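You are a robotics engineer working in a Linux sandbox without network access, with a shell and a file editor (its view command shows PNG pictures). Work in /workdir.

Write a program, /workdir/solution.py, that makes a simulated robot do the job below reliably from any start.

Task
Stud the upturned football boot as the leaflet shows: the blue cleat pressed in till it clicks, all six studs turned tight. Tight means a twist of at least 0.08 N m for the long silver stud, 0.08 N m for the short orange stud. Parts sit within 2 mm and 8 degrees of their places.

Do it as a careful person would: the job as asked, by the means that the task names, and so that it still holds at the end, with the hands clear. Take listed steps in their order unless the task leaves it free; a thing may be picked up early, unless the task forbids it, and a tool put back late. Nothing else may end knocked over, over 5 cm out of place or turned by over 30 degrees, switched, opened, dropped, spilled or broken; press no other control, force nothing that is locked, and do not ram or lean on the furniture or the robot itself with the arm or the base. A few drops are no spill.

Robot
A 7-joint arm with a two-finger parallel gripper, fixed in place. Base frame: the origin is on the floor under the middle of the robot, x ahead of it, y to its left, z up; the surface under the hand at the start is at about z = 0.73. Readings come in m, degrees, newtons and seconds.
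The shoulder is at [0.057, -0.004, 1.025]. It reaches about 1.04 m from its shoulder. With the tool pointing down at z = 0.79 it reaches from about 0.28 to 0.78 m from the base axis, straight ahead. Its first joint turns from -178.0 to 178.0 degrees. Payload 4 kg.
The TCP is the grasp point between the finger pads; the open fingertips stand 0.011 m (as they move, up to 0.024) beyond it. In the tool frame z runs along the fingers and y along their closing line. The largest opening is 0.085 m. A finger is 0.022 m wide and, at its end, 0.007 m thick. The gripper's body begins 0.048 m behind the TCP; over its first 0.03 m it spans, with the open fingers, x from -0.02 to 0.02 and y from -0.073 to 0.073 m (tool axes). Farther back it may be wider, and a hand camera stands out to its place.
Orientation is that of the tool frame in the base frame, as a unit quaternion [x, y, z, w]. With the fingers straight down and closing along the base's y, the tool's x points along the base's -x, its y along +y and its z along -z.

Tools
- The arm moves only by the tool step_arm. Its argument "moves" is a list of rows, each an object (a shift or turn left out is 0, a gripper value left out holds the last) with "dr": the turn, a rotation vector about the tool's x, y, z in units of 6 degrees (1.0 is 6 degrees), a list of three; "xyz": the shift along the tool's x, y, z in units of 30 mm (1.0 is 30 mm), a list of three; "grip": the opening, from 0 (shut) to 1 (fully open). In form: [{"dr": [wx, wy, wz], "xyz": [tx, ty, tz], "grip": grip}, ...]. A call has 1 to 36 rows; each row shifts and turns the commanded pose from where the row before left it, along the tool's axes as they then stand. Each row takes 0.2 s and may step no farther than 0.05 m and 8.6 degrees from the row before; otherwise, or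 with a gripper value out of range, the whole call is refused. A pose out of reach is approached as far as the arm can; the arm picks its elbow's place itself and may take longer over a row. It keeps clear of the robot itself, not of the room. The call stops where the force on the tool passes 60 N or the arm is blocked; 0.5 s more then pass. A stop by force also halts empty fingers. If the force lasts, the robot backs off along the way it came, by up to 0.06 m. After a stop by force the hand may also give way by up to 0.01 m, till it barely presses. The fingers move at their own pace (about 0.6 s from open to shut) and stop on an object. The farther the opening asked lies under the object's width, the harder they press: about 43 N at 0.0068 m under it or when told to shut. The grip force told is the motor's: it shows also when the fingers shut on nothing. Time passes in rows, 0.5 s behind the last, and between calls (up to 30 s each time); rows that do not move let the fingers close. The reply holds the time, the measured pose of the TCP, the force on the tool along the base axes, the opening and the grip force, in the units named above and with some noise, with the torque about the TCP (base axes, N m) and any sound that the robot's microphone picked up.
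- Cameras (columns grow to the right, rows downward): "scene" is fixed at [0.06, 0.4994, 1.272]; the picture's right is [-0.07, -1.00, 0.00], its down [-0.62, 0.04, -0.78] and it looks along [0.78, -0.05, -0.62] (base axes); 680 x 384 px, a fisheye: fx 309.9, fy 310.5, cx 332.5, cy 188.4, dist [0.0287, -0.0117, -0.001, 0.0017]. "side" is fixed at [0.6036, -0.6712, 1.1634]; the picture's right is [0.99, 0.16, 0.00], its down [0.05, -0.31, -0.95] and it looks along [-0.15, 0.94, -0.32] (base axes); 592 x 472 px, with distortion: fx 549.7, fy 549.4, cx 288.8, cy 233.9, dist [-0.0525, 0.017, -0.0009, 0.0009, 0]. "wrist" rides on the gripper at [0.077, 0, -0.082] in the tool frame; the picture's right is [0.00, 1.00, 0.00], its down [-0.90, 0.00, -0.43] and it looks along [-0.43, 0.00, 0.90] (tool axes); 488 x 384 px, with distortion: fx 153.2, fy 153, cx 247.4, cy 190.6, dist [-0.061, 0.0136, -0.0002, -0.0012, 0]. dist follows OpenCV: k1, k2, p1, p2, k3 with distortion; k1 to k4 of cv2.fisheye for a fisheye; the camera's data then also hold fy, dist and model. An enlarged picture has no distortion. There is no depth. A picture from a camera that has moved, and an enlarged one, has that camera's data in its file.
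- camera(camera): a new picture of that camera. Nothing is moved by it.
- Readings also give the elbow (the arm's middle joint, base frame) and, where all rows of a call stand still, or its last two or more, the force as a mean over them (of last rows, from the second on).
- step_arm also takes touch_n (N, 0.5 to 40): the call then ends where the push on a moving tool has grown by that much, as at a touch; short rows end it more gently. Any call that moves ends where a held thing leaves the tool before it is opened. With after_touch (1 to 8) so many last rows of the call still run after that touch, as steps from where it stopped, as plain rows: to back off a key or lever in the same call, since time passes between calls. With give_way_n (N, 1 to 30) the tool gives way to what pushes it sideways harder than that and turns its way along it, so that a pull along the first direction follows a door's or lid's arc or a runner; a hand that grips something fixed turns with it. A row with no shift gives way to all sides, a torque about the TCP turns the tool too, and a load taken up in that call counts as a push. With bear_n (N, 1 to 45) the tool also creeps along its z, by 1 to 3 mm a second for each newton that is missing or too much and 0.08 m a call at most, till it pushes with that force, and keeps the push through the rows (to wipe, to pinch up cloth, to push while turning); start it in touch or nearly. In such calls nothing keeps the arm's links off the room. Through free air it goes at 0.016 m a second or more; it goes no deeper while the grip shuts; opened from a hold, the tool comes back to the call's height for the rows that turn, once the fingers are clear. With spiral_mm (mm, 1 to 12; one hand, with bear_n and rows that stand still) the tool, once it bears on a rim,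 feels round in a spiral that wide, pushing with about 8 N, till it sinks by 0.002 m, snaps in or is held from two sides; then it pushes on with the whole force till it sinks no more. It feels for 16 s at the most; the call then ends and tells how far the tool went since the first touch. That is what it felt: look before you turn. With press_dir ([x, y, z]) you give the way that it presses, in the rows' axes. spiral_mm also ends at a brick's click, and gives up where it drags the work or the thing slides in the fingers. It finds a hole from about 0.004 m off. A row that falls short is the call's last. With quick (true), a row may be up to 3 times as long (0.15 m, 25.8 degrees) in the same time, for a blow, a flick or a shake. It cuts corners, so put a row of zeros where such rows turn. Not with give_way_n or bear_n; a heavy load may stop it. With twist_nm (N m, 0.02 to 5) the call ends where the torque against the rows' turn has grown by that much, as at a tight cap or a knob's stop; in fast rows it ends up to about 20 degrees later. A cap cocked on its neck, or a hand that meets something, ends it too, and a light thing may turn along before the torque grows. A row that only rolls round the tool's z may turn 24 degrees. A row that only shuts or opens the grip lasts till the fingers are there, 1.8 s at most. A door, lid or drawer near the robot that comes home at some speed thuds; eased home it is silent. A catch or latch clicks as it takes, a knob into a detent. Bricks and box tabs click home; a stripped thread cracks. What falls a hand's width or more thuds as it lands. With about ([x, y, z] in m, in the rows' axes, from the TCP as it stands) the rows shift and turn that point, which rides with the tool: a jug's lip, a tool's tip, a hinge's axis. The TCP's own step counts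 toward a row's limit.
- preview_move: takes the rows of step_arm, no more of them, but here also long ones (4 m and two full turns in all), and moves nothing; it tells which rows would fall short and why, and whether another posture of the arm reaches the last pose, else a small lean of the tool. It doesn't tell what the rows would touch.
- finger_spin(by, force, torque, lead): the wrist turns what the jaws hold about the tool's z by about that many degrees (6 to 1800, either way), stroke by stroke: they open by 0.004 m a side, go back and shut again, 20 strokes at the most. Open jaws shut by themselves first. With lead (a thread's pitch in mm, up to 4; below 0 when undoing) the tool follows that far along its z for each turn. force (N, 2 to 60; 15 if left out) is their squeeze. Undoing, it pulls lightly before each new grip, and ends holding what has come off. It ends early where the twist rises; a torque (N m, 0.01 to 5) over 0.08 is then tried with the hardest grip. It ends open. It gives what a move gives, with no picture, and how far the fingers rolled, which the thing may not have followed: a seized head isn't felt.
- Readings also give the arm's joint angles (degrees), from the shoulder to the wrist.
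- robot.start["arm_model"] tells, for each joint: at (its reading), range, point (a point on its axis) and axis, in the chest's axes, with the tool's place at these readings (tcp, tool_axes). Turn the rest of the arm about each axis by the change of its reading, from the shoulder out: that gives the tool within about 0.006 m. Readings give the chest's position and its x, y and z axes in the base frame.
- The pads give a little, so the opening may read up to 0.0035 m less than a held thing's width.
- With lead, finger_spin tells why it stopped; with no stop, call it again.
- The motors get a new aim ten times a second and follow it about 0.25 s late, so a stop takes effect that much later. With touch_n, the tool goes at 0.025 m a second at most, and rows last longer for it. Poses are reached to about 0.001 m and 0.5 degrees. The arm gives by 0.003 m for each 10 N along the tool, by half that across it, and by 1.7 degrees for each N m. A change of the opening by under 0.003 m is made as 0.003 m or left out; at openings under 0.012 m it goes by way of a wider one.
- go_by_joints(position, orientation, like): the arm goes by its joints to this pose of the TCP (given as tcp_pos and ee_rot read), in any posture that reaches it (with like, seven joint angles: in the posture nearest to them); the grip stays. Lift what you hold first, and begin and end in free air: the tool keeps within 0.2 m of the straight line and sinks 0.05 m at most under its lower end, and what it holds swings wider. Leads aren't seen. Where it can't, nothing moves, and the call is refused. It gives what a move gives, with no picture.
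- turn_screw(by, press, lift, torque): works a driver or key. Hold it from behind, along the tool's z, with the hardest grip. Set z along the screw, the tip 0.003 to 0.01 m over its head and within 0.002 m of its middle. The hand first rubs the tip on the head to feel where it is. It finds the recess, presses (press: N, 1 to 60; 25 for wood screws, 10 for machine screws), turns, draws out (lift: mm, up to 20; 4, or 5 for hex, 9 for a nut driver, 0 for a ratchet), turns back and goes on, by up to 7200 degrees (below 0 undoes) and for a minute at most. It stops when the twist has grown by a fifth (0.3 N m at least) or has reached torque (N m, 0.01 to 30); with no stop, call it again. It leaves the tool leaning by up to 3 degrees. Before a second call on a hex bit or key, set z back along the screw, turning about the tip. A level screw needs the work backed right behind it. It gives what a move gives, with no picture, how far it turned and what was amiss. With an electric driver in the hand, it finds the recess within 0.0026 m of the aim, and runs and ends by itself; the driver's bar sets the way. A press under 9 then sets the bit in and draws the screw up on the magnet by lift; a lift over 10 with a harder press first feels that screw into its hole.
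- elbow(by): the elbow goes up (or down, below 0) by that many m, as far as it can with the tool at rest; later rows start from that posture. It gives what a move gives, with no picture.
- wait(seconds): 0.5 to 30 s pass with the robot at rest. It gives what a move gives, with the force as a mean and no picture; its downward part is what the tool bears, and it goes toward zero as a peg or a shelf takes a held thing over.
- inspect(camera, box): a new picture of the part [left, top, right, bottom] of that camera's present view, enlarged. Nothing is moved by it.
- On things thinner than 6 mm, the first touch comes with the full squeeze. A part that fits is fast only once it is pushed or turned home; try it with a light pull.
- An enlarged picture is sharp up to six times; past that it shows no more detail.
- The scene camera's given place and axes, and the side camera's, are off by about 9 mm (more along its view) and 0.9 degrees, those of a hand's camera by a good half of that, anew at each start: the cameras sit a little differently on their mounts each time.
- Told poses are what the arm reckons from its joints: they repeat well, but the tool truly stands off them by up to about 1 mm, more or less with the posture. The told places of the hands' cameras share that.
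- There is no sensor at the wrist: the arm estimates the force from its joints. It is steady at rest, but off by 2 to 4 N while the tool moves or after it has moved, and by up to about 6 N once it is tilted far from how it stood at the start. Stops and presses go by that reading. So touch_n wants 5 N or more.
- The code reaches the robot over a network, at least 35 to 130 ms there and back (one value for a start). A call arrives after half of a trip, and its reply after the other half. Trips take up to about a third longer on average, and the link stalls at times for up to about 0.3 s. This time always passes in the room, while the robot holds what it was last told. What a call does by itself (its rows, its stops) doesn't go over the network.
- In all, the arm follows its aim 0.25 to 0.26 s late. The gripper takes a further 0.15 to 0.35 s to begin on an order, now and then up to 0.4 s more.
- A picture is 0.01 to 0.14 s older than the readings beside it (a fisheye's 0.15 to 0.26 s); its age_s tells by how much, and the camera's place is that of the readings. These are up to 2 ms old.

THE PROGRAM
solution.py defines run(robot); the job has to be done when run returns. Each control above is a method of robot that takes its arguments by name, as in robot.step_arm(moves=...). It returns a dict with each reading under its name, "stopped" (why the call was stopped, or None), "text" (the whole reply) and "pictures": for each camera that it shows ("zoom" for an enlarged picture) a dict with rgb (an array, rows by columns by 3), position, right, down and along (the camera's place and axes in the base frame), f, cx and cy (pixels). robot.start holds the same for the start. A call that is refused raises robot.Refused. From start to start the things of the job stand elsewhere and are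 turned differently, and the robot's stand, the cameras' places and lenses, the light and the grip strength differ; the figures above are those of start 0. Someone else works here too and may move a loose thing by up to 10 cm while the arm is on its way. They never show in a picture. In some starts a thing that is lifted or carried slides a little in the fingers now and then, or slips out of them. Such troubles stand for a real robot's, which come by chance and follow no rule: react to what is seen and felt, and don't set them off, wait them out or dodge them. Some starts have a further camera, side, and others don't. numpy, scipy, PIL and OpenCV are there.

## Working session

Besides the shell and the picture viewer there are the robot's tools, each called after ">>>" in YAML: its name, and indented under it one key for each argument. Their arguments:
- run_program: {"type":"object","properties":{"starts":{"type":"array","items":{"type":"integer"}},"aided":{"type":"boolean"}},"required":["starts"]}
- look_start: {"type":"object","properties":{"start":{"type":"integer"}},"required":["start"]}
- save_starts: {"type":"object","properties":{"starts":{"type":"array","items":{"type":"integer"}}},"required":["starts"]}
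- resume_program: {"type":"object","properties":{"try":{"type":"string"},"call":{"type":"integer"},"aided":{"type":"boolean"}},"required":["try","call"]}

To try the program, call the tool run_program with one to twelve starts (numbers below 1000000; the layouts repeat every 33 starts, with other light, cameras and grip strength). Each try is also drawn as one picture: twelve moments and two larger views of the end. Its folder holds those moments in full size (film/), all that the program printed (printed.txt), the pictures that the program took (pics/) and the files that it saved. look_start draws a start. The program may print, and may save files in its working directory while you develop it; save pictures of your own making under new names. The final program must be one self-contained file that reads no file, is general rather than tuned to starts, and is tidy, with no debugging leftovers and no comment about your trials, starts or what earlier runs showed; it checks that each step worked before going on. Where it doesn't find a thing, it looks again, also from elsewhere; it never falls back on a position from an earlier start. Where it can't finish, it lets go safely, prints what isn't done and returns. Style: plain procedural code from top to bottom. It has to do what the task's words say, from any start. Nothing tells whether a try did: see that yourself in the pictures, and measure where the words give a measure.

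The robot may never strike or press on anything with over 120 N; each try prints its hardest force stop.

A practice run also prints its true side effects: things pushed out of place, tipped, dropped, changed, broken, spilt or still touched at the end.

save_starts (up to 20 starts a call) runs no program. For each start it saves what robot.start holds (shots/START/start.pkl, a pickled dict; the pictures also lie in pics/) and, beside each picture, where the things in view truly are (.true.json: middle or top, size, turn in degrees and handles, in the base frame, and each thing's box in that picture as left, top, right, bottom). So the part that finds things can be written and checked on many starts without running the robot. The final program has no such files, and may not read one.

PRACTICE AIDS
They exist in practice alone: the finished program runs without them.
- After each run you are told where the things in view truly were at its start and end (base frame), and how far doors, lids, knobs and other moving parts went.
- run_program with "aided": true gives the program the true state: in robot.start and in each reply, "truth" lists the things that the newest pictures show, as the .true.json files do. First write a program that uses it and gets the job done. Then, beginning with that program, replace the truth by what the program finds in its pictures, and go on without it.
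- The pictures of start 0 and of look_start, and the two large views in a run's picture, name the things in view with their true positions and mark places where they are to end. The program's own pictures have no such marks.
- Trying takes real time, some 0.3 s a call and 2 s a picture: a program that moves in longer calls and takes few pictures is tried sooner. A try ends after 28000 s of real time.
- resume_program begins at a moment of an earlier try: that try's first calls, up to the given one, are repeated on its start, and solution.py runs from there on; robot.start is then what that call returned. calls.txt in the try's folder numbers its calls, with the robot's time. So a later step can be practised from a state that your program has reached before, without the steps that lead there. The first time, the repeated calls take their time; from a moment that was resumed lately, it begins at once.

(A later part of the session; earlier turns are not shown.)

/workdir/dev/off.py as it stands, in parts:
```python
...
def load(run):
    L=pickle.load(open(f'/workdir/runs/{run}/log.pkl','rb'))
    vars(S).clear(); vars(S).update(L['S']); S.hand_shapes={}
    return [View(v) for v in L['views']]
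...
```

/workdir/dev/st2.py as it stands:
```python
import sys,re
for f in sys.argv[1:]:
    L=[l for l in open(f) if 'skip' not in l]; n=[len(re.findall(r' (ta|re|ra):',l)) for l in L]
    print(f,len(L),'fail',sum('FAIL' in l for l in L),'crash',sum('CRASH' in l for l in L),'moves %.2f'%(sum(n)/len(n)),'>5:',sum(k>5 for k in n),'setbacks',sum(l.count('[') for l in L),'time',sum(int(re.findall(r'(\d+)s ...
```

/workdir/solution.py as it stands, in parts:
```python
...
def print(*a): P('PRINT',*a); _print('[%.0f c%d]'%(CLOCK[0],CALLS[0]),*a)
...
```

>>> run_program:
  starts: [169,170,171,172,173,174,175,176,177,178,180,181]
  aided: true

```text
start 169: the program ran to its end; ended at 1164 s after 725 calls; force stops 0; side effects: none; picture: runs/057_start169/film.png
truly, at the start (base frame, m): blue centre cleat middle [0.452, 0.029, 0.736], turned -115.0 degrees; long silver stud middle [0.543, 0.113, 0.738], turned -94.0 degrees; long silver stud middle [0.688, -0.085, 0.738], turned 124.0 degrees; short orange stud middle [0.401, 0.19, 0.738], turned -51.0 degrees; short orange stud middle [0.477, 0.137, 0.738], turned 169.0 degrees; short orange stud middle [0.583, 0.071, 0.738], turned 134.0 degrees; short orange stud middle [0.608, 0.004, 0.739], turned 74.0 degrees; boot leaflet middle [0.38, 0.384, 0.863], turned -45.0 degrees
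truly, at the end (base frame, m): blue centre cleat middle [0.691, 0.078, 0.866], turned 135.0 degrees; long silver stud middle [0.57, 0.17, 0.874], turned 95.0 degrees; long silver stud middle [0.6, 0.201, 0.874], turned 125.0 degrees; short orange stud middle [0.697, 0.036, 0.872], turned 105.0 degrees; short orange stud middle [0.649, 0.081, 0.872], turned 105.0 degrees; short orange stud middle [0.69, 0.122, 0.872], turned 175.0 degrees; short orange stud middle [0.731, 0.069, 0.872], turned -110.0 degrees; black heel tip middle [0.771, -0.162, 0.745], turned 45.0 degrees; black heel tip middle [0.818, -0.115, 0.745], turned 45.0 degrees; worn heel tip middle [0.863, -0.237, 0.87], turned 45.0 degrees
[354 c243] Setback: the long silver stud is not where it was seen.
[1164 c725] The cleat is in and the studs are tight.
end t=1164 real=1343 calls=725 views=201 fitted=7

start 170: the program ran to its end; ended at 1144 s after 680 calls; force stops 0; side effects: none; picture: runs/057_start170/film.png
truly, at the start (base frame, m): blue centre cleat middle [0.675, -0.036, 0.736], turned 142.0 degrees; long silver stud middle [0.686, -0.177, 0.738], turned -25.0 degrees; long silver stud middle [0.622, -0.126, 0.738], turned 78.0 degrees; short orange stud middle [0.444, 0.057, 0.738], turned -149.0 degrees; short orange stud middle [0.529, -0.038, 0.738], turned 179.0 degrees; short orange stud middle [0.587, 0.063, 0.738], turned 120.0 degrees; short orange stud middle [0.568, -0.083, 0.738], turned 146.0 degrees; boot leaflet middle [0.449, 0.296, 0.863], turned -46.0 degrees
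truly, at the end (base frame, m): blue centre cleat middle [0.762, 0.007, 0.866], turned 135.0 degrees; long silver stud middle [0.64, 0.1, 0.874], turned -170.0 degrees; long silver stud middle [0.671, 0.13, 0.874], turned -150.0 degrees; short orange stud middle [0.72, 0.011, 0.872], turned 105.0 degrees; short orange stud middle [0.768, -0.035, 0.872], turned 170.0 degrees; short orange stud middle [0.801, -0.002, 0.872], turned 165.0 degrees; short orange stud middle [0.761, 0.052, 0.872], turned 165.0 degrees; black heel tip middle [0.842, -0.233, 0.745], turned 45.0 degrees; black heel tip middle [0.889, -0.186, 0.745], turned 45.0 degrees; worn heel tip middle [0.934, -0.308, 0.87], turned 45.0 degrees
[1144 c680] The cleat is in and the studs are tight.
end t=1144 real=1353 calls=680 views=185 fitted=7

start 171: the program ran to its end; ended at 1088 s after 666 calls; force stops 0; side effects: none; picture: runs/057_start171/film.png
truly, at the start (base frame, m): blue centre cleat middle [0.546, 0.08, 0.736], turned 21.0 degrees; long silver stud middle [0.341, 0.167, 0.738], turned -36.0 degrees; long silver stud middle [0.638, -0.032, 0.738], turned 87.0 degrees; short orange stud middle [0.598, 0.046, 0.738], turned 7.0 degrees; short orange stud middle [0.659, -0.006, 0.738], turned 130.0 degrees; short orange stud middle [0.629, -0.114, 0.738], turned -125.0 degrees; short orange stud middle [0.4, 0.086, 0.738], turned -137.0 degrees; boot leaflet middle [0.347, 0.414, 0.863], turned -46.0 degrees
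truly, at the end (base frame, m): blue centre cleat middle [0.656, 0.114, 0.866], turned 135.0 degrees; long silver stud middle [0.565, 0.236, 0.874], turned -170.0 degrees; long silver stud middle [0.534, 0.206, 0.874], turned -150.0 degrees; short orange stud middle [0.662, 0.071, 0.872], turned 105.0 degrees; short orange stud middle [0.695, 0.104, 0.872], turned -175.0 degrees; short orange stud middle [0.614, 0.117, 0.872], turned 105.0 degrees; short orange stud middle [0.655, 0.158, 0.872], turned 175.0 degrees; black heel tip middle [0.736, -0.127, 0.745], turned 45.0 degrees; black heel tip middle [0.783, -0.08, 0.745], turned 45.0 degrees
[1088 c666] The cleat is in and the studs are tight.
end t=1088 real=1238 calls=666 views=190 fitted=7

start 172: the program ran to its end; ended at 1002 s after 625 calls; force stops 0; side effects: none; picture: runs/057_start172/film.png
truly, at the start (base frame, m): blue centre cleat middle [0.73, -0.033, 0.736], turned 97.0 degrees; long silver stud middle [0.564, 0.165, 0.738], turned 23.0 degrees; long silver stud middle [0.461, 0.229, 0.738], turned -97.0 degrees; short orange stud middle [0.529, 0.14, 0.738], turned 120.0 degrees; short orange stud middle [0.652, 0.07, 0.738], turned 97.0 degrees; short orange stud middle [0.572, 0.086, 0.738], turned -64.0 degrees; short orange stud middle [0.375, 0.172, 0.738], turned -40.0 degrees; worn heel tip middle [0.863, -0.166, 0.87], turned 45.0 degrees; black heel tip middle [0.771, -0.091, 0.745], turned 45.0 degrees; black heel tip middle [0.818, -0.045, 0.745], turned 45.0 degrees
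truly, at the end (base frame, m): blue centre cleat middle [0.691, 0.149, 0.866], turned 135.0 degrees; long silver stud middle [0.57, 0.241, 0.874], turned 105.0 degrees; long silver stud middle [0.6, 0.272, 0.874], turned 125.0 degrees; short orange stud middle [0.731, 0.14, 0.872], turned 150.0 degrees; short orange stud middle [0.649, 0.152, 0.872], turned 105.0 degrees; short orange stud middle [0.697, 0.107, 0.872], turned 105.0 degrees; short orange stud middle [0.69, 0.193, 0.872], turned 175.0 degrees; black heel tip middle [0.771, -0.091, 0.745], turned 45.0 degrees; black heel tip middle [0.818, -0.045, 0.745], turned 45.0 degrees; worn heel tip middle [0.863, -0.166, 0.87], turned 45.0 degrees
[1002 c625] The cleat is in and the studs are tight.
end t=1002 real=1195 calls=625 views=161 fitted=7

start 173: the program ran to its end; ended at 906 s after 596 calls; force stops 0; side effects: none; picture: runs/057_start173/film.png
truly, at the start (base frame, m): blue centre cleat middle [0.487, 0.152, 0.736], turned -65.0 degrees; long silver stud middle [0.53, 0.113, 0.738], turned -100.0 degrees; long silver stud middle [0.468, 0.025, 0.738], turned 43.0 degrees; short orange stud middle [0.664, -0.146, 0.738], turned 74.0 degrees; short orange stud middle [0.594, 0.025, 0.738], turned -161.0 degrees; short orange stud middle [0.388, 0.139, 0.738], turned 75.0 degrees; short orange stud middle [0.607, -0.134, 0.738], turned -116.0 degrees; worn heel tip middle [0.863, -0.237, 0.87], turned 45.0 degrees; black heel tip middle [0.771, -0.162, 0.745], turned 45.0 degrees
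truly, at the end (base frame, m): blue centre cleat middle [0.691, 0.078, 0.866], turned 135.0 degrees; long silver stud middle [0.6, 0.201, 0.874], turned 125.0 degrees; long silver stud middle [0.57, 0.17, 0.874], turned 105.0 degrees; short orange stud middle [0.69, 0.122, 0.872], turned 175.0 degrees; short orange stud middle [0.731, 0.069, 0.872], turned 71.0 degrees; short orange stud middle [0.697, 0.036, 0.872], turned 168.0 degrees; short orange stud middle [0.649, 0.081, 0.872], turned -75.0 degrees; black heel tip middle [0.771, -0.162, 0.745], turned 45.0 degrees; black heel tip middle [0.818, -0.115, 0.745], turned 45.0 degrees
[906 c596] The cleat is in and the studs are tight.
end t=906 real=1102 calls=596 views=177 fitted=7

start 174: the program ran to its end; ended at 946 s after 581 calls; force stops 0; side effects: none; picture: runs/057_start174/film.png
truly, at the start (base frame, m): blue centre cleat middle [0.728, 0.052, 0.736], turned 63.0 degrees; long silver stud middle [0.552, 0.062, 0.738], turned -151.0 degrees; long silver stud middle [0.486, 0.119, 0.738], turned -148.0 degrees; short orange stud middle [0.637, -0.014, 0.738], turned 1.0 degrees; short orange stud middle [0.317, 0.25, 0.738], turned -135.0 degrees; short orange stud middle [0.551, -0.068, 0.738], turned -107.0 degrees; short orange stud middle [0.441, 0.059, 0.738], turned 21.0 degrees; boot leaflet middle [0.306, 0.461, 0.863], turned -43.0 degrees; yellow sneaker middle [0.008, 0.714, 1.038], turned -135.0 degrees
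truly, at the end (base frame, m): blue centre cleat middle [0.62, 0.149, 0.866], turned 135.0 degrees; long silver stud middle [0.53, 0.272, 0.874], turned -175.0 degrees; long silver stud middle [0.499, 0.241, 0.874], turned 165.0 degrees; short orange stud middle [0.62, 0.193, 0.872], turned 175.0 degrees; short orange stud middle [0.66, 0.14, 0.872], turned -175.0 degrees; short orange stud middle [0.579, 0.152, 0.872], turned 165.0 degrees; short orange stud middle [0.627, 0.106, 0.872], turned 105.0 degrees; black heel tip middle [0.701, -0.091, 0.745], turned 45.0 degrees; black heel tip middle [0.747, -0.045, 0.745], turned 45.0 degrees; worn heel tip middle [0.792, -0.167, 0.87], turned 45.0 degrees
[946 c581] The cleat is in and the studs are tight.
end t=946 real=1136 calls=581 views=180 fitted=7

start 175: the program ran to its end; ended at 1112 s after 656 calls; force stops 0; side effects: none; picture: runs/057_start175/film.png
truly, at the start (base frame, m): blue centre cleat middle [0.518, 0.127, 0.736], turned -152.0 degrees; long silver stud middle [0.375, 0.129, 0.738], turned -89.0 degrees; long silver stud middle [0.53, 0.064, 0.738], turned 34.0 degrees; short orange stud middle [0.572, 0.081, 0.738], turned 23.0 degrees; short orange stud middle [0.675, -0.083, 0.738], turned 16.0 degrees; short orange stud middle [0.468, 0.126, 0.738], turned -79.0 degrees; short orange stud middle [0.392, 0.219, 0.738], turned 172.0 degrees; boot leaflet middle [0.353, 0.437, 0.863], turned -45.0 degrees
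truly, at the end (base frame, m): blue centre cleat middle [0.656, 0.114, 0.866], turned 135.0 degrees; long silver stud middle [0.565, 0.236, 0.874], turned 65.0 degrees; long silver stud middle [0.534, 0.206, 0.874], turned 105.0 degrees; short orange stud middle [0.695, 0.104, 0.872], turned 125.0 degrees; short orange stud middle [0.614, 0.117, 0.872], turned 105.0 degrees; short orange stud middle [0.662, 0.071, 0.872], turned 105.0 degrees; short orange stud middle [0.655, 0.158, 0.872], turned 175.0 degrees; black heel tip middle [0.736, -0.127, 0.745], turned 45.0 degrees; black heel tip middle [0.783, -0.08, 0.745], turned 45.0 degrees; worn heel tip middle [0.828, -0.202, 0.87], turned 45.0 degrees
[1112 c656] The cleat is in and the studs are tight.
end t=1112 real=1254 calls=656 views=174 fitted=7

start 176: the program ran to its end; ended at 1061 s after 639 calls; force stops 0; side effects: none; picture: runs/057_start176/film.png
truly, at the start (base frame, m): blue centre cleat middle [0.62, 0.094, 0.736], turned 133.0 degrees; long silver stud middle [0.484, 0.202, 0.738], turned -135.0 degrees; long silver stud middle [0.436, 0.189, 0.738], turned -62.0 degrees; short orange stud middle [0.709, 0.002, 0.738], turned -21.0 degrees; short orange stud middle [0.658, 0.049, 0.738], turned -172.0 degrees; short orange stud middle [0.484, 0.094, 0.738], turned 101.0 degrees; short orange stud middle [0.57, 0.13, 0.738], turned -98.0 degrees; yellow sneaker middle [0.114, 0.678, 1.038], turned -135.0 degrees; boot leaflet middle [0.431, 0.437, 0.863], turned -45.0 degrees
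truly, at the end (base frame, m): blue centre cleat middle [0.726, 0.114, 0.866], turned 135.0 degrees; long silver stud middle [0.636, 0.236, 0.874], turned 125.0 degrees; long silver stud middle [0.605, 0.206, 0.874], turned 105.0 degrees; short orange stud middle [0.685, 0.117, 0.872], turned 108.0 degrees; short orange stud middle [0.733, 0.071, 0.872], turned 105.0 degrees; short orange stud middle [0.766, 0.104, 0.872], turned 160.0 degrees; short orange stud middle [0.726, 0.158, 0.872], turned 120.0 degrees; black heel tip middle [0.807, -0.127, 0.745], turned 45.0 degrees; black heel tip middle [0.853, -0.08, 0.745], turned 45.0 degrees
[1060 c639] The cleat is in and the studs are tight.
end t=1060 real=1241 calls=639 views=191 fitted=7

start 177: the program ran to its end; ended at 1112 s after 679 calls; force stops 0; side effects: none; picture: runs/057_start177/film.png
truly, at the start (base frame, m): blue centre cleat middle [0.661, 0.053, 0.736], turned -9.0 degrees; long silver stud middle [0.439, 0.128, 0.738], turned -59.0 degrees; long silver stud middle [0.485, 0.088, 0.738], turned -147.0 degrees; short orange stud middle [0.735, -0.004, 0.738], turned -126.0 degrees; short orange stud middle [0.685, -0.058, 0.738], turned 75.0 degrees; short orange stud middle [0.442, 0.225, 0.738], turned 46.0 degrees; short orange stud middle [0.524, 0.161, 0.738], turned 65.0 degrees
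truly, at the end (base frame, m): blue centre cleat middle [0.691, 0.149, 0.866], turned 135.0 degrees; long silver stud middle [0.57, 0.241, 0.874], turned 105.0 degrees; long silver stud middle [0.6, 0.272, 0.874], turned 125.0 degrees; short orange stud middle [0.69, 0.193, 0.872], turned 175.0 degrees; short orange stud middle [0.649, 0.152, 0.872], turned 165.0 degrees; short orange stud middle [0.731, 0.14, 0.872], turned 150.0 degrees; short orange stud middle [0.697, 0.106, 0.872], turned 105.0 degrees; black heel tip middle [0.771, -0.091, 0.745], turned 45.0 degrees; black heel tip middle [0.818, -0.045, 0.745], turned 45.0 degrees
[86 c68] Setback: the blue cleat is not where it was seen.
[1112 c679] The cleat is in and the studs are tight.
end t=1112 real=1524 calls=679 views=199 fitted=7

start 178: the program ran to its end; ended at 914 s after 573 calls; force stops 0; side effects: none; picture: runs/057_start178/film.png
truly, at the start (base frame, m): blue centre cleat middle [0.697, 0.079, 0.736], turned -78.0 degrees; long silver stud middle [0.432, 0.292, 0.738], turned -128.0 degrees; long silver stud middle [0.428, 0.228, 0.738], turned 113.0 degrees; short orange stud middle [0.519, 0.269, 0.738], turned -179.0 degrees; short orange stud middle [0.444, 0.175, 0.738], turned 148.0 degrees; short orange stud middle [0.688, -0.063, 0.738], turned -107.0 degrees; short orange stud middle [0.654, 0.124, 0.738], turned 7.0 degrees
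truly, at the end (base frame, m): blue centre cleat middle [0.727, 0.184, 0.866], turned 135.0 degrees; long silver stud middle [0.605, 0.277, 0.874], turned 99.0 degrees; long silver stud middle [0.636, 0.307, 0.874], turned 125.0 degrees; short orange stud middle [0.766, 0.175, 0.872], turned 170.0 degrees; short orange stud middle [0.726, 0.228, 0.872], turned 165.0 degrees; short orange stud middle [0.685, 0.187, 0.872], turned 105.0 degrees; short orange stud middle [0.733, 0.142, 0.872], turned 155.0 degrees; black heel tip middle [0.807, -0.056, 0.745], turned 45.0 degrees; black heel tip middle [0.853, -0.009, 0.745], turned 45.0 degrees; worn heel tip middle [0.898, -0.131, 0.87], turned 45.0 degrees
[914 c573] The cleat is in and the studs are tight.
end t=914 real=1066 calls=573 views=141 fitted=7

start 180: the program ran to its end; ended at 1100 s after 674 calls; force stops 0; side effects: none; picture: runs/057_start180/film.png
truly, at the start (base frame, m): blue centre cleat middle [0.461, 0.031, 0.736], turned -151.0 degrees; long silver stud middle [0.567, -0.062, 0.738], turned 133.0 degrees; long silver stud middle [0.514, 0.137, 0.738], turned -103.0 degrees; short orange stud middle [0.591, 0.087, 0.738], turned 128.0 degrees; short orange stud middle [0.354, 0.138, 0.738], turned 47.0 degrees; short orange stud middle [0.538, 0.097, 0.738], turned -74.0 degrees; short orange stud middle [0.639, -0.145, 0.738], turned 150.0 degrees
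truly, at the end (base frame, m): blue centre cleat middle [0.656, 0.114, 0.866], turned 135.0 degrees; long silver stud middle [0.565, 0.236, 0.874], turned 125.0 degrees; long silver stud middle [0.534, 0.206, 0.874], turned 105.0 degrees; short orange stud middle [0.614, 0.117, 0.872], turned 105.0 degrees; short orange stud middle [0.695, 0.104, 0.872], turned 125.0 degrees; short orange stud middle [0.662, 0.071, 0.872], turned 105.0 degrees; short orange stud middle [0.655, 0.158, 0.872], turned 175.0 degrees; black heel tip middle [0.736, -0.127, 0.745], turned 45.0 degrees; black heel tip middle [0.783, -0.08, 0.745], turned 45.0 degrees
[1100 c674] The cleat is in and the studs are tight.
end t=1100 real=1267 calls=674 views=182 fitted=7

start 181: the program ran to its end; ended at 1010 s after 660 calls; force stops 0; side effects: none; picture: runs/057_start181/film.png
truly, at the start (base frame, m): blue centre cleat middle [0.333, 0.464, 0.736], turned -142.0 degrees; long silver stud middle [0.201, 0.476, 0.738], turned 66.0 degrees; long silver stud middle [0.249, 0.357, 0.738], turned -83.0 degrees; short orange stud middle [0.128, 0.46, 0.738], turned -89.0 degrees; short orange stud middle [0.224, 0.439, 0.738], turned -114.0 degrees; short orange stud middle [0.502, 0.349, 0.738], turned -105.0 degrees; short orange stud middle [0.495, 0.415, 0.738], turned -170.0 degrees; boot leaflet middle [-0.116, 0.517, 0.863], turned -2.0 degrees
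truly, at the end (base frame, m): blue centre cleat middle [0.333, 0.544, 0.866], turned -180.0 degrees; long silver stud middle [0.182, 0.524, 0.874], turned -119.0 degrees; long silver stud middle [0.182, 0.567, 0.874], turned -130.0 degrees; short orange stud middle [0.368, 0.566, 0.872], turned -130.0 degrees; short orange stud middle [0.368, 0.519, 0.872], turned 150.0 degrees; short orange stud middle [0.301, 0.517, 0.872], turned -150.0 degrees; short orange stud middle [0.301, 0.575, 0.872], turned -140.0 degrees; black heel tip middle [0.56, 0.431, 0.745], turned 90.0 degrees; black heel tip middle [0.56, 0.497, 0.745], turned 90.0 degrees
[1010 c660] The cleat is in and the studs are tight.
end t=1010 real=1237 calls=660 views=200 fitted=7
```

```bash
cd /workdir && cp dev/final_v1.txt solution.py; cat /tmp/b1.txt /tmp/b2.txt > /tmp/b.txt; python3 dev/st2.py /tmp/b.txt; grep "FAIL\|CRASH" /tmp/b.txt | sed 's/\(.\{100\}\).*\(.\{90\}\)$/\1 ... \2/'; cat > /tmp/tq.py <<'E'
import pickle,glob,numpy as np
np.set_printoptions(precision=2,suppress=True,linewidth=200)
D=[]
for f in sorted(glob.glob('/workdir/runs/049*/log.pkl')):
    T=pickle.load(open(f,'rb'))['turns']
    for n in range(1,7):
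        t=[x for x in T if x[0]==n and x[1][1]<x[1][0] and x[4]<.02]
        if len(t)<50: continue
        tz=np.array([x[7][1][2] for x in t]); w=np.array([x[4] for x in t])
        k=np.where(w>.0167)[0]; k=k[k>5]
        D.append((np.median(tz[20:-8]),tz[20:-8].std(),tz[k[0]],tz[k[-1]],t[k[0]][5]))
D=np.array(D); print(len(D),D.mean(0),D.std(0)); print((D[:,2]-D[:,0]).mean(),(D[:,2]-D[:,0]).std(),(D[:,3]-D[:,0]).mean(),(D[:,3]-D[:,0]).std())
E
python3 /tmp/tq.py; grep -l "finger_spin\|twist_nm" runs/*/solution.py | tr '\n' ' '
```

```text
/tmp/b.txt 87 fail 1 crash 0 moves 2.91 >5: 2 setbacks 6 time 3174
2012 L32 m0 NONE NONE [the hand cannot get at a short orange stud] NONE [the hand cannot get at a sh ... stud] NONE [the hand cannot get at a short orange stud] FAIL o(33,129)t90b-20 SHIFTED 268s
55 [-0.01  0.08  0.19  0.24 21.66] [0.06 0.02 0.12 0.13 2.16]
0.19745454545454552 0.09877372086685962 0.25272727272727274 0.1180093146624767
runs/008_start0/solution.py runs/009_start0/solution.py runs/010_start0/solution.py runs/011_start0/solution.py runs/014_start0/solution.py 
```

```bash
cd /workdir && pkill -f sim2.py; sed -n '/^def relaying/,/^def raking_pose/p' src/f_plan.py; cat src/*.py > solution.py; python3 -m pyflakes solution.py; awk 'length>120' solution.py; grep -n -i "truth\|debug\|open(\|pickle\|start [0-9]\|trial" solution.py; python3 - <<'E'
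import ast,re
s=open('/workdir/solution.py').read(); t=ast.parse(s)
names=[n.name for n in t.body if isinstance(n,ast.FunctionDef)]+re.findall(r'^([A-Z_]+) =',s,re.M)
print([n for n in names if len(re.findall(r'\b%s\b'%n,s))<2], len(names)-len(set(names)), len(s.splitlines()))
E
cp solution.py dev/final_v2.txt
```

```text
def relaying(part):
    """The hand's poses that take a part and lay it down in a handier way, or None.

    Best is a place from which it can be stood up next; else one where it lies on its side; else any with room.
    """
    boxes, level = obstacles(part), S.rack[2, 3] - RACK_HEIGHT
    directions = bearing(S.rack[:3, 0]) + np.array([-80, -100, -65, -115, -45, 0, 45, 90, 135, 180])
    places = list(product(free_spots(part, boxes), directions))
    if part.moves:
        S.chance.shuffle(places)
    rocks_back = part.kind == SILVER and part.pose[2, 2] < -0.2      # onto its dome, however it is laid down
    tilt, roll, _ = RESTS[part.kind][int(rocks_back)]

    @lru_cache
    def is_handy(index):
        spot, direction = places[index]
        rotation = turn(Y, tilt) @ turn(Z, roll)
        poses = [resting(part.kind, turn(Z, direction + off) @ rotation, spot + aside * S.rack[:3, 1], level)
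                 for off, aside in ((0, 0), (-6, -0.0015), (6, -0.0015), (0, 0.0015))]
        return all(side_grasp(SimpleNamespace(kind=part.kind, pose=lying), boxes) is not None for lying in poses)

    hands, options, fines = loose_grasps(part), [], [2, 13, 20] if rocks_back else [7, 8, 20]
    grasps = varied(part, [hand for hand in hands if topples(part, hand)], 4) + varied(part, hands, 14)
    for (rank, hand), (index, (spot, direction)) in product(enumerate(grasps), enumerate(places)):
        for tipping in range(-45, 91, 15) if slope(part.kind, part.pose) > 0.2 and abs(hand[2, 1]) < 0.1 else [0]:
            tipped = turn(hand[:3, 1], tipping) @ part.pose[:3, :3]
            aslant = slope(part.kind, tipped)
            if tipping == 0 or aslant < 0.55:
                lying = resting(part.kind, turn(Z, direction - bearing(tipped[:, 2])) @ tipped, spot, level)
                cost = rank + 0.02 * index + 3 * aslant + (aslant > [0.2, 0.3, 0.55]) @ fines + variation()
                move = (hand, lying @ np.linalg.inv(part.pose) @ hand)
                options += [(cost, (move, index)), (cost + 8 + 20 * part.moves, (move, None))]
    for (hand, put), index in cheapest(options):
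        opening = opening_for(part, hand) + 0.008
        if can_reach(shifted(put, 0.004 * Z), opening, boxes) and (index is None or is_handy(index)):
            return hand, put
    return None


def raking_pose(part, rotation, way, height):
[] 0 1711
python3.13: No module named pyflakes
```

>>> run_program:
  starts: [182,183,184,185,186,187,188,189,190,191,192,193]

```text
start 182: the program ran to its end; ended at 2341 s after 1868 calls; force stops 0; side effects: none; picture: runs/058_start182/film.png
truly, at the start (base frame, m): blue centre cleat middle [0.532, 0.084, 0.736], turned -31.0 degrees; long silver stud middle [0.68, -0.024, 0.738], turned -120.0 degrees; long silver stud middle [0.491, -0.012, 0.738], turned -22.0 degrees; short orange stud middle [0.518, 0.135, 0.738], turned 19.0 degrees; short orange stud middle [0.392, 0.128, 0.738], turned 32.0 degrees; short orange stud middle [0.642, -0.002, 0.738], turned -102.0 degrees; short orange stud middle [0.686, -0.111, 0.738], turned 54.0 degrees; boot leaflet middle [0.337, 0.368, 0.863], turned -43.0 degrees
truly, at the end (base frame, m): blue centre cleat middle [0.691, 0.078, 0.866], turned 135.0 degrees; long silver stud middle [0.57, 0.17, 0.87], turned -135.0 degrees; long silver stud middle [0.6, 0.201, 0.87], turned -175.0 degrees; short orange stud middle [0.731, 0.069, 0.867], turned -170.0 degrees; short orange stud middle [0.697, 0.036, 0.867], turned -135.0 degrees; short orange stud middle [0.649, 0.081, 0.867], turned -135.0 degrees; short orange stud middle [0.69, 0.122, 0.867], turned 175.0 degrees; black heel tip middle [0.771, -0.162, 0.745], turned 45.0 degrees; black heel tip middle [0.818, -0.115, 0.745], turned 45.0 degrees; worn heel tip middle [0.863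, -0.237, 0.87], turned 45.0 degrees
The cleat is in and the studs are tight.

start 183: the program ran to its end; ended at 2887 s after 2103 calls; force stops 0; side effects: none; picture: runs/058_start183/film.png
truly, at the start (base frame, m): blue centre cleat middle [0.63, 0.113, 0.736], turned 171.0 degrees; long silver stud middle [0.441, 0.217, 0.738], turned -99.0 degrees; long silver stud middle [0.771, 0.023, 0.738], turned 67.0 degrees; short orange stud middle [0.793, -0.03, 0.738], turned -56.0 degrees; short orange stud middle [0.613, 0.035, 0.738], turned 175.0 degrees; short orange stud middle [0.725, 0.06, 0.738], turned 9.0 degrees; short orange stud middle [0.571, 0.251, 0.738], turned -62.0 degrees
truly, at the end (base frame, m): blue centre cleat middle [0.762, 0.149, 0.866], turned 134.0 degrees; long silver stud middle [0.671, 0.272, 0.87], turned -175.0 degrees; long silver stud middle [0.641, 0.241, 0.87], turned -135.0 degrees; short orange stud middle [0.801, 0.14, 0.867], turned -175.0 degrees; short orange stud middle [0.768, 0.106, 0.867], turned -170.0 degrees; short orange stud middle [0.72, 0.152, 0.867], turned -135.0 degrees; short orange stud middle [0.761, 0.193, 0.867], turned -135.0 degrees; black heel tip middle [0.842, -0.091, 0.745], turned 45.0 degrees; black heel tip middle [0.889, -0.045, 0.745], turned 45.0 degrees; worn heel tip middle [0.934, -0.167, 0.87], turned 45.0 degrees
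The cleat is in and the studs are tight.

start 184: the program ran to its end; ended at 2808 s after 1966 calls; force stops 0; side effects: none; picture: runs/058_start184/film.png
truly, at the start (base frame, m): blue centre cleat middle [0.586, 0.254, 0.736], turned -55.0 degrees; long silver stud middle [0.395, 0.391, 0.738], turned -48.0 degrees; long silver stud middle [0.455, 0.253, 0.738], turned 56.0 degrees; short orange stud middle [0.467, 0.348, 0.738], turned 25.0 degrees; short orange stud middle [0.506, 0.517, 0.738], turned 30.0 degrees; short orange stud middle [0.518, 0.476, 0.738], turned 5.0 degrees; short orange stud middle [0.392, 0.487, 0.738], turned 130.0 degrees; worn heel tip middle [0.493, -0.082, 0.87], turned 0.0 degrees; worn heel tip middle [0.493, 0.022, 0.87], turned 0.0 degrees; black heel tip middle [0.481, 0.14, 0.745], turned 0.0 degrees; yellow tray middle [0.515, -0.23, 0.744], turned -90.0 degrees; black heel tip middle [0.547, 0.14, 0.745], turned 0.0 degrees
truly, at the end (base frame, m): blue centre cleat middle [0.594, 0.367, 0.866], turned 90.0 degrees; long silver stud middle [0.616, 0.518, 0.87], turned 150.0 degrees; long silver stud middle [0.573, 0.518, 0.87], turned 155.0 degrees; short orange stud middle [0.567, 0.398, 0.867], turned 110.0 degrees; short orange stud middle [0.568, 0.332, 0.867], turned 105.0 degrees; short orange stud middle [0.615, 0.332, 0.867], turned 140.0 degrees; short orange stud middle [0.625, 0.398, 0.867], turned 160.0 degrees; black heel tip middle [0.481, 0.14, 0.745], turned 0.0 degrees; black heel tip middle [0.547, 0.14, 0.745], turned 0.0 degrees
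The cleat is in and the studs are tight.

start 185: the program ran to its end; ended at 2649 s after 2039 calls; force stops 0; side effects: none; picture: runs/058_start185/film.png
truly, at the start (base frame, m): blue centre cleat middle [0.528, 0.038, 0.736], turned -164.0 degrees; long silver stud middle [0.358, 0.148, 0.738], turned -112.0 degrees; long silver stud middle [0.471, 0.133, 0.738], turned 29.0 degrees; short orange stud middle [0.582, 0.022, 0.738], turned 84.0 degrees; short orange stud middle [0.638, -0.212, 0.738], turned 134.0 degrees; short orange stud middle [0.608, -0.082, 0.738], turned -27.0 degrees; short orange stud middle [0.699, -0.134, 0.738], turned -35.0 degrees
truly, at the end (base frame, m): blue centre cleat middle [0.656, 0.043, 0.866], turned 135.0 degrees; long silver stud middle [0.565, 0.166, 0.87], turned -175.0 degrees; long silver stud middle [0.534, 0.135, 0.87], turned -135.0 degrees; short orange stud middle [0.695, 0.034, 0.867], turned -170.0 degrees; short orange stud middle [0.614, 0.046, 0.867], turned -135.0 degrees; short orange stud middle [0.662, 0.0, 0.867], turned -136.0 degrees; short orange stud middle [0.655, 0.087, 0.867], turned -125.0 degrees; black heel tip middle [0.736, -0.197, 0.745], turned 45.0 degrees; black heel tip middle [0.783, -0.151, 0.745], turned 45.0 degrees; worn heel tip middle [0.828, -0.273, 0.87], turned 45.0 degrees
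Setback: the long silver stud has slid too far in the fingers.
Setback: the short orange stud has slid too far in the fingers.
The cleat is in and the studs are tight.

start 186: the program ran to its end; ended at 2747 s after 2004 calls; force stops 0; side effects: none; picture: runs/058_start186/film.png
truly, at the start (base frame, m): blue centre cleat middle [0.676, 0.053, 0.736], turned 133.0 degrees; long silver stud middle [0.77, -0.095, 0.738], turned 150.0 degrees; long silver stud middle [0.717, -0.165, 0.738], turned 82.0 degrees; short orange stud middle [0.55, 0.117, 0.738], turned -113.0 degrees; short orange stud middle [0.709, -0.005, 0.738], turned -71.0 degrees; short orange stud middle [0.649, 0.094, 0.738], turned -76.0 degrees; short orange stud middle [0.552, 0.015, 0.738], turned 40.0 degrees; boot leaflet middle [0.425, 0.367, 0.863], turned -32.0 degrees
truly, at the end (base frame, m): blue centre cleat middle [0.762, 0.078, 0.866], turned 135.0 degrees; long silver stud middle [0.64, 0.17, 0.87], turned -135.0 degrees; long silver stud middle [0.671, 0.201, 0.87], turned -175.0 degrees; short orange stud middle [0.768, 0.036, 0.867], turned -125.0 degrees; short orange stud middle [0.72, 0.081, 0.867], turned -135.0 degrees; short orange stud middle [0.801, 0.069, 0.867], turned 170.0 degrees; short orange stud middle [0.761, 0.122, 0.867], turned -135.0 degrees; black heel tip middle [0.842, -0.162, 0.745], turned 45.0 degrees; black heel tip middle [0.889, -0.115, 0.745], turned 45.0 degrees; worn heel tip middle [0.934, -0.237, 0.87], turned 45.0 degrees
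The cleat is in and the studs are tight.

start 187: the program ran to its end; ended at 2558 s after 1899 calls; force stops 0; side effects: none; picture: runs/058_start187/film.png
truly, at the start (base frame, m): blue centre cleat middle [0.42, 0.117, 0.736], turned 174.0 degrees; long silver stud middle [0.583, 0.052, 0.738], turned -42.0 degrees; long silver stud middle [0.454, 0.023, 0.738], turned -40.0 degrees; short orange stud middle [0.54, -0.041, 0.738], turned -129.0 degrees; short orange stud middle [0.533, 0.063, 0.738], turned 138.0 degrees; short orange stud middle [0.688, -0.196, 0.738], turned 121.0 degrees; short orange stud middle [0.642, -0.015, 0.738], turned 118.0 degrees; boot leaflet middle [0.416, 0.369, 0.863], turned -48.0 degrees
truly, at the end (base frame, m): blue centre cleat middle [0.726, 0.043, 0.866], turned 135.0 degrees; long silver stud middle [0.605, 0.135, 0.87], turned -135.0 degrees; long silver stud middle [0.636, 0.166, 0.87], turned -115.0 degrees; short orange stud middle [0.685, 0.046, 0.867], turned -135.0 degrees; short orange stud middle [0.766, 0.034, 0.867], turned -145.0 degrees; short orange stud middle [0.726, 0.087, 0.867], turned -121.0 degrees; short orange stud middle [0.733, 0.0, 0.867], turned -135.0 degrees; black heel tip middle [0.807, -0.197, 0.745], turned 45.0 degrees; black heel tip middle [0.853, -0.151, 0.745], turned 45.0 degrees; worn heel tip middle [0.898, -0.273, 0.87], turned 45.0 degrees
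The cleat is in and the studs are tight.

start 188: the program ran to its end; ended at 2434 s after 2042 calls; force stops 0; side effects: none; picture: runs/058_start188/film.png
truly, at the start (base frame, m): blue centre cleat middle [0.642, -0.083, 0.736], turned 127.0 degrees; long silver stud middle [0.437, 0.163, 0.738], turned -20.0 degrees; long silver stud middle [0.334, 0.135, 0.738], turned 111.0 degrees; short orange stud middle [0.447, 0.11, 0.738], turned -153.0 degrees; short orange stud middle [0.58, -0.176, 0.738], turned 110.0 degrees; short orange stud middle [0.593, -0.056, 0.738], turned 52.0 degrees; short orange stud middle [0.526, -0.103, 0.738], turned 171.0 degrees; worn heel tip middle [0.792, -0.237, 0.87], turned 45.0 degrees; black heel tip middle [0.701, -0.162, 0.745], turned 45.0 degrees
truly, at the end (base frame, m): blue centre cleat middle [0.62, 0.078, 0.866], turned 135.0 degrees; long silver stud middle [0.499, 0.17, 0.87], turned -75.0 degrees; long silver stud middle [0.529, 0.201, 0.87], turned -175.0 degrees; short orange stud middle [0.62, 0.122, 0.867], turned 175.0 degrees; short orange stud middle [0.579, 0.081, 0.867], turned -135.0 degrees; short orange stud middle [0.66, 0.069, 0.867], turned -175.0 degrees; short orange stud middle [0.627, 0.036, 0.867], turned -135.0 degrees; black heel tip middle [0.701, -0.162, 0.745], turned 45.0 degrees; black heel tip middle [0.747, -0.115, 0.745], turned 45.0 degrees; worn heel tip middle [0.792, -0.237, 0.87], turned 45.0 degrees
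The cleat is in and the studs are tight.

start 189: the program ran to its end; ended at 2853 s after 2128 calls; force stops 0; side effects: none; picture: runs/058_start189/film.png
truly, at the start (base frame, m): blue centre cleat middle [0.713, -0.02, 0.736], turned 157.0 degrees; long silver stud middle [0.446, 0.151, 0.738], turned -163.0 degrees; long silver stud middle [0.578, -0.023, 0.738], turned -118.0 degrees; short orange stud middle [0.705, -0.086, 0.75], turned 9.0 degrees; short orange stud middle [0.548, 0.142, 0.738], turned -100.0 degrees; short orange stud middle [0.595, 0.136, 0.738], turned -90.0 degrees; short orange stud middle [0.562, 0.177, 0.738], turned -176.0 degrees
truly, at the end (base frame, m): blue centre cleat middle [0.762, 0.078, 0.866], turned 134.0 degrees; long silver stud middle [0.64, 0.17, 0.87], turned -135.0 degrees; long silver stud middle [0.671, 0.201, 0.87], turned -55.0 degrees; short orange stud middle [0.761, 0.122, 0.867], turned -15.0 degrees; short orange stud middle [0.801, 0.069, 0.867], turned -130.0 degrees; short orange stud middle [0.72, 0.081, 0.867], turned -135.0 degrees; short orange stud middle [0.768, 0.036, 0.867], turned -6.0 degrees; black heel tip middle [0.842, -0.162, 0.745], turned 45.0 degrees; black heel tip middle [0.889, -0.115, 0.745], turned 45.0 degrees
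Setback: the short orange stud is not where it was seen.
The cleat is in and the studs are tight.

start 190: the program ran to its end; ended at 2880 s after 2090 calls; force stops 0; side effects: none; picture: runs/058_start190/film.png
truly, at the start (base frame, m): blue centre cleat middle [0.721, -0.008, 0.736], turned 65.0 degrees; long silver stud middle [0.652, 0.115, 0.738], turned 101.0 degrees; long silver stud middle [0.598, 0.041, 0.738], turned -101.0 degrees; short orange stud middle [0.6, 0.144, 0.738], turned 134.0 degrees; short orange stud middle [0.441, 0.286, 0.738], turned 80.0 degrees; short orange stud middle [0.417, 0.234, 0.738], turned 65.0 degrees; short orange stud middle [0.57, 0.159, 0.738], turned 117.0 degrees
truly, at the end (base frame, m): blue centre cleat middle [0.726, 0.184, 0.866], turned 135.0 degrees; long silver stud middle [0.636, 0.307, 0.87], turned -170.0 degrees; long silver stud middle [0.605, 0.277, 0.87], turned -135.0 degrees; short orange stud middle [0.685, 0.188, 0.867], turned -135.0 degrees; short orange stud middle [0.766, 0.175, 0.867], turned -130.0 degrees; short orange stud middle [0.726, 0.229, 0.867], turned -135.0 degrees; short orange stud middle [0.733, 0.142, 0.867], turned -80.0 degrees; black heel tip middle [0.807, -0.056, 0.745], turned 45.0 degrees; black heel tip middle [0.853, -0.009, 0.745], turned 45.0 degrees
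Setback: the long silver stud has slid too far in the fingers.
Setback: the short orange stud has slid too far in the fingers.
The cleat is in and the studs are tight.

start 191: the program ran to its end; ended at 2383 s after 1888 calls; force stops 0; side effects: none; picture: runs/058_start191/film.png
truly, at the start (base frame, m): blue centre cleat middle [0.654, -0.017, 0.736], turned 176.0 degrees; long silver stud middle [0.468, 0.038, 0.738], turned 121.0 degrees; long silver stud middle [0.526, 0.086, 0.738], turned 69.0 degrees; short orange stud middle [0.583, 0.048, 0.738], turned -148.0 degrees; short orange stud middle [0.396, 0.125, 0.738], turned 84.0 degrees; short orange stud middle [0.369, 0.17, 0.738], turned 104.0 degrees; short orange stud middle [0.623, -0.135, 0.738], turned -29.0 degrees
truly, at the end (base frame, m): blue centre cleat middle [0.691, 0.078, 0.866], turned 135.0 degrees; long silver stud middle [0.57, 0.17, 0.87], turned -155.0 degrees; long silver stud middle [0.6, 0.201, 0.87], turned -150.0 degrees; short orange stud middle [0.731, 0.069, 0.867], turned -171.0 degrees; short orange stud middle [0.69, 0.122, 0.867], turned -126.0 degrees; short orange stud middle [0.649, 0.081, 0.867], turned -135.0 degrees; short orange stud middle [0.697, 0.036, 0.867], turned -135.0 degrees; black heel tip middle [0.771, -0.162, 0.745], turned 45.0 degrees; black heel tip middle [0.818, -0.115, 0.745], turned 45.0 degrees
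The cleat is in and the studs are tight.

start 192: the program ran to its end; ended at 2636 s after 2007 calls; force stops 0; side effects: none; picture: runs/058_start192/film.png
truly, at the start (base frame, m): blue centre cleat middle [0.09, -0.654, 0.736], turned -125.0 degrees; long silver stud middle [0.391, -0.444, 0.738], turned -57.0 degrees; long silver stud middle [0.491, -0.476, 0.738], turned 137.0 degrees; short orange stud middle [0.377, -0.563, 0.738], turned 73.0 degrees; short orange stud middle [0.297, -0.546, 0.738], turned -168.0 degrees; short orange stud middle [0.338, -0.456, 0.738], turned 74.0 degrees; short orange stud middle [0.33, -0.523, 0.738], turned -41.0 degrees; worn heel tip middle [-0.128, -0.543, 0.87], turned -90.0 degrees; worn heel tip middle [-0.232, -0.543, 0.87], turned -90.0 degrees; black heel tip middle [-0.01, -0.531, 0.745], turned -90.0 degrees; black heel tip middle [-0.01, -0.597, 0.745], turned -90.0 degrees
truly, at the end (base frame, m): blue centre cleat middle [0.217, -0.644, 0.866], turned 0.0 degrees; long silver stud middle [0.368, -0.666, 0.87], turned 96.0 degrees; long silver stud middle [0.368, -0.623, 0.87], turned 90.0 degrees; short orange stud middle [0.182, -0.618, 0.867], turned 110.0 degrees; short orange stud middle [0.182, -0.665, 0.867], turned 55.0 degrees; short orange stud middle [0.248, -0.675, 0.867], turned 66.0 degrees; short orange stud middle [0.248, -0.617, 0.867], turned 115.0 degrees; black heel tip middle [-0.01, -0.531, 0.745], turned -90.0 degrees; black heel tip middle [-0.01, -0.597, 0.745], turned -90.0 degrees
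Setback: the short orange stud is not where it was seen.
The cleat is in and the studs are tight.

start 193: the program ran to its end; ended at 2427 s after 1946 calls; force stops 0; side effects: none; picture: runs/058_start193/film.png
truly, at the start (base frame, m): blue centre cleat middle [0.47, -0.405, 0.736], turned -33.0 degrees; long silver stud middle [0.351, -0.408, 0.738], turned 141.0 degrees; long silver stud middle [0.461, -0.281, 0.738], turned -152.0 degrees; short orange stud middle [0.449, -0.351, 0.738], turned 157.0 degrees; short orange stud middle [0.338, -0.443, 0.738], turned 103.0 degrees; short orange stud middle [0.348, -0.241, 0.738], turned -175.0 degrees; short orange stud middle [0.431, -0.159, 0.738], turned -142.0 degrees
truly, at the end (base frame, m): blue centre cleat middle [0.544, -0.433, 0.866], turned 90.0 degrees; long silver stud middle [0.523, -0.282, 0.87], turned 180.0 degrees; long silver stud middle [0.566, -0.282, 0.87], turned 140.0 degrees; short orange stud middle [0.518, -0.468, 0.867], turned 179.0 degrees; short orange stud middle [0.517, -0.402, 0.867], turned -180.0 degrees; short orange stud middle [0.575, -0.402, 0.867], turned -171.0 degrees; short orange stud middle [0.565, -0.468, 0.867], turned 165.0 degrees; black heel tip middle [0.431, -0.66, 0.745], turned 0.0 degrees; black heel tip middle [0.497, -0.66, 0.745], turned 0.0 degrees; worn heel tip middle [0.443, -0.778, 0.87], turned 0.0 degrees
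Setback: the long silver stud is not where it was seen.
The cleat is in and the studs are tight.
```

```bash
cd /workdir && cmp solution.py dev/final_v2.txt && echo same && python -c "import ast;ast.parse(open('solution.py').read());print('ok')" && wc -l solution.py && grep -n -i -E "truth|open\(|pickle|imwrite|\.save\(" solution.py; ls runs | tail -14; ls runs/058_start185
```

```text
same
ok
1711 solution.py
057_start180
057_start181
058_start182
058_start183
058_start184
058_start185
058_start186
058_start187
058_start188
058_start189
058_start190
058_start191
058_start192
058_start193
calls.txt
film
film.png
pics
printed.txt
solution.py
```

View /workdir/runs/058_start185/film.png

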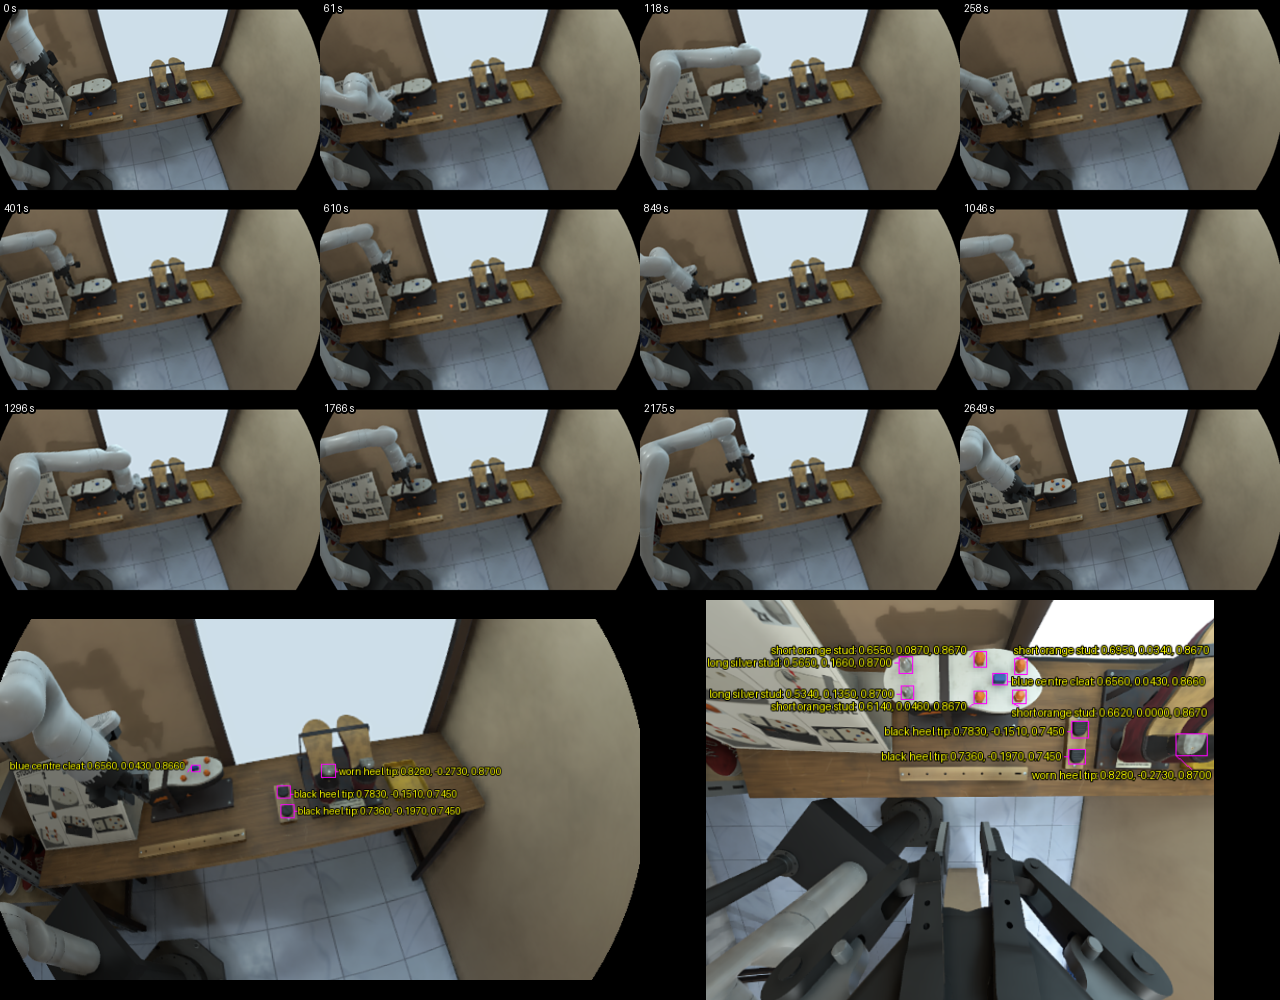

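```bash
cd /workdir && for s in 182 183 184 185 186 187 188 189 190 191 192 193; do echo "== $s"; cmp solution.py runs/058_start$s/solution.py; cat runs/058_start$s/printed.txt | tail -14; done
```

```text
== 182
The cleat is in and the studs are tight.
== 183
The cleat is in and the studs are tight.
== 184
The cleat is in and the studs are tight.
== 185
Setback: the long silver stud has slid too far in the fingers.
Setback: the short orange stud has slid too far in the fingers.
The cleat is in and the studs are tight.
== 186
The cleat is in and the studs are tight.
== 187
The cleat is in and the studs are tight.
== 188
The cleat is in and the studs are tight.
== 189
Setback: the short orange stud is not where it was seen.
The cleat is in and the studs are tight.
== 190
Setback: the long silver stud has slid too far in the fingers.
Setback: the short orange stud has slid too far in the fingers.
The cleat is in and the studs are tight.
== 191
The cleat is in and the studs are tight.
== 192
Setback: the short orange stud is not where it was seen.
The cleat is in and the studs are tight.
== 193
Setback: the long silver stud is not where it was seen.
The cleat is in and the studs are tight.
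```

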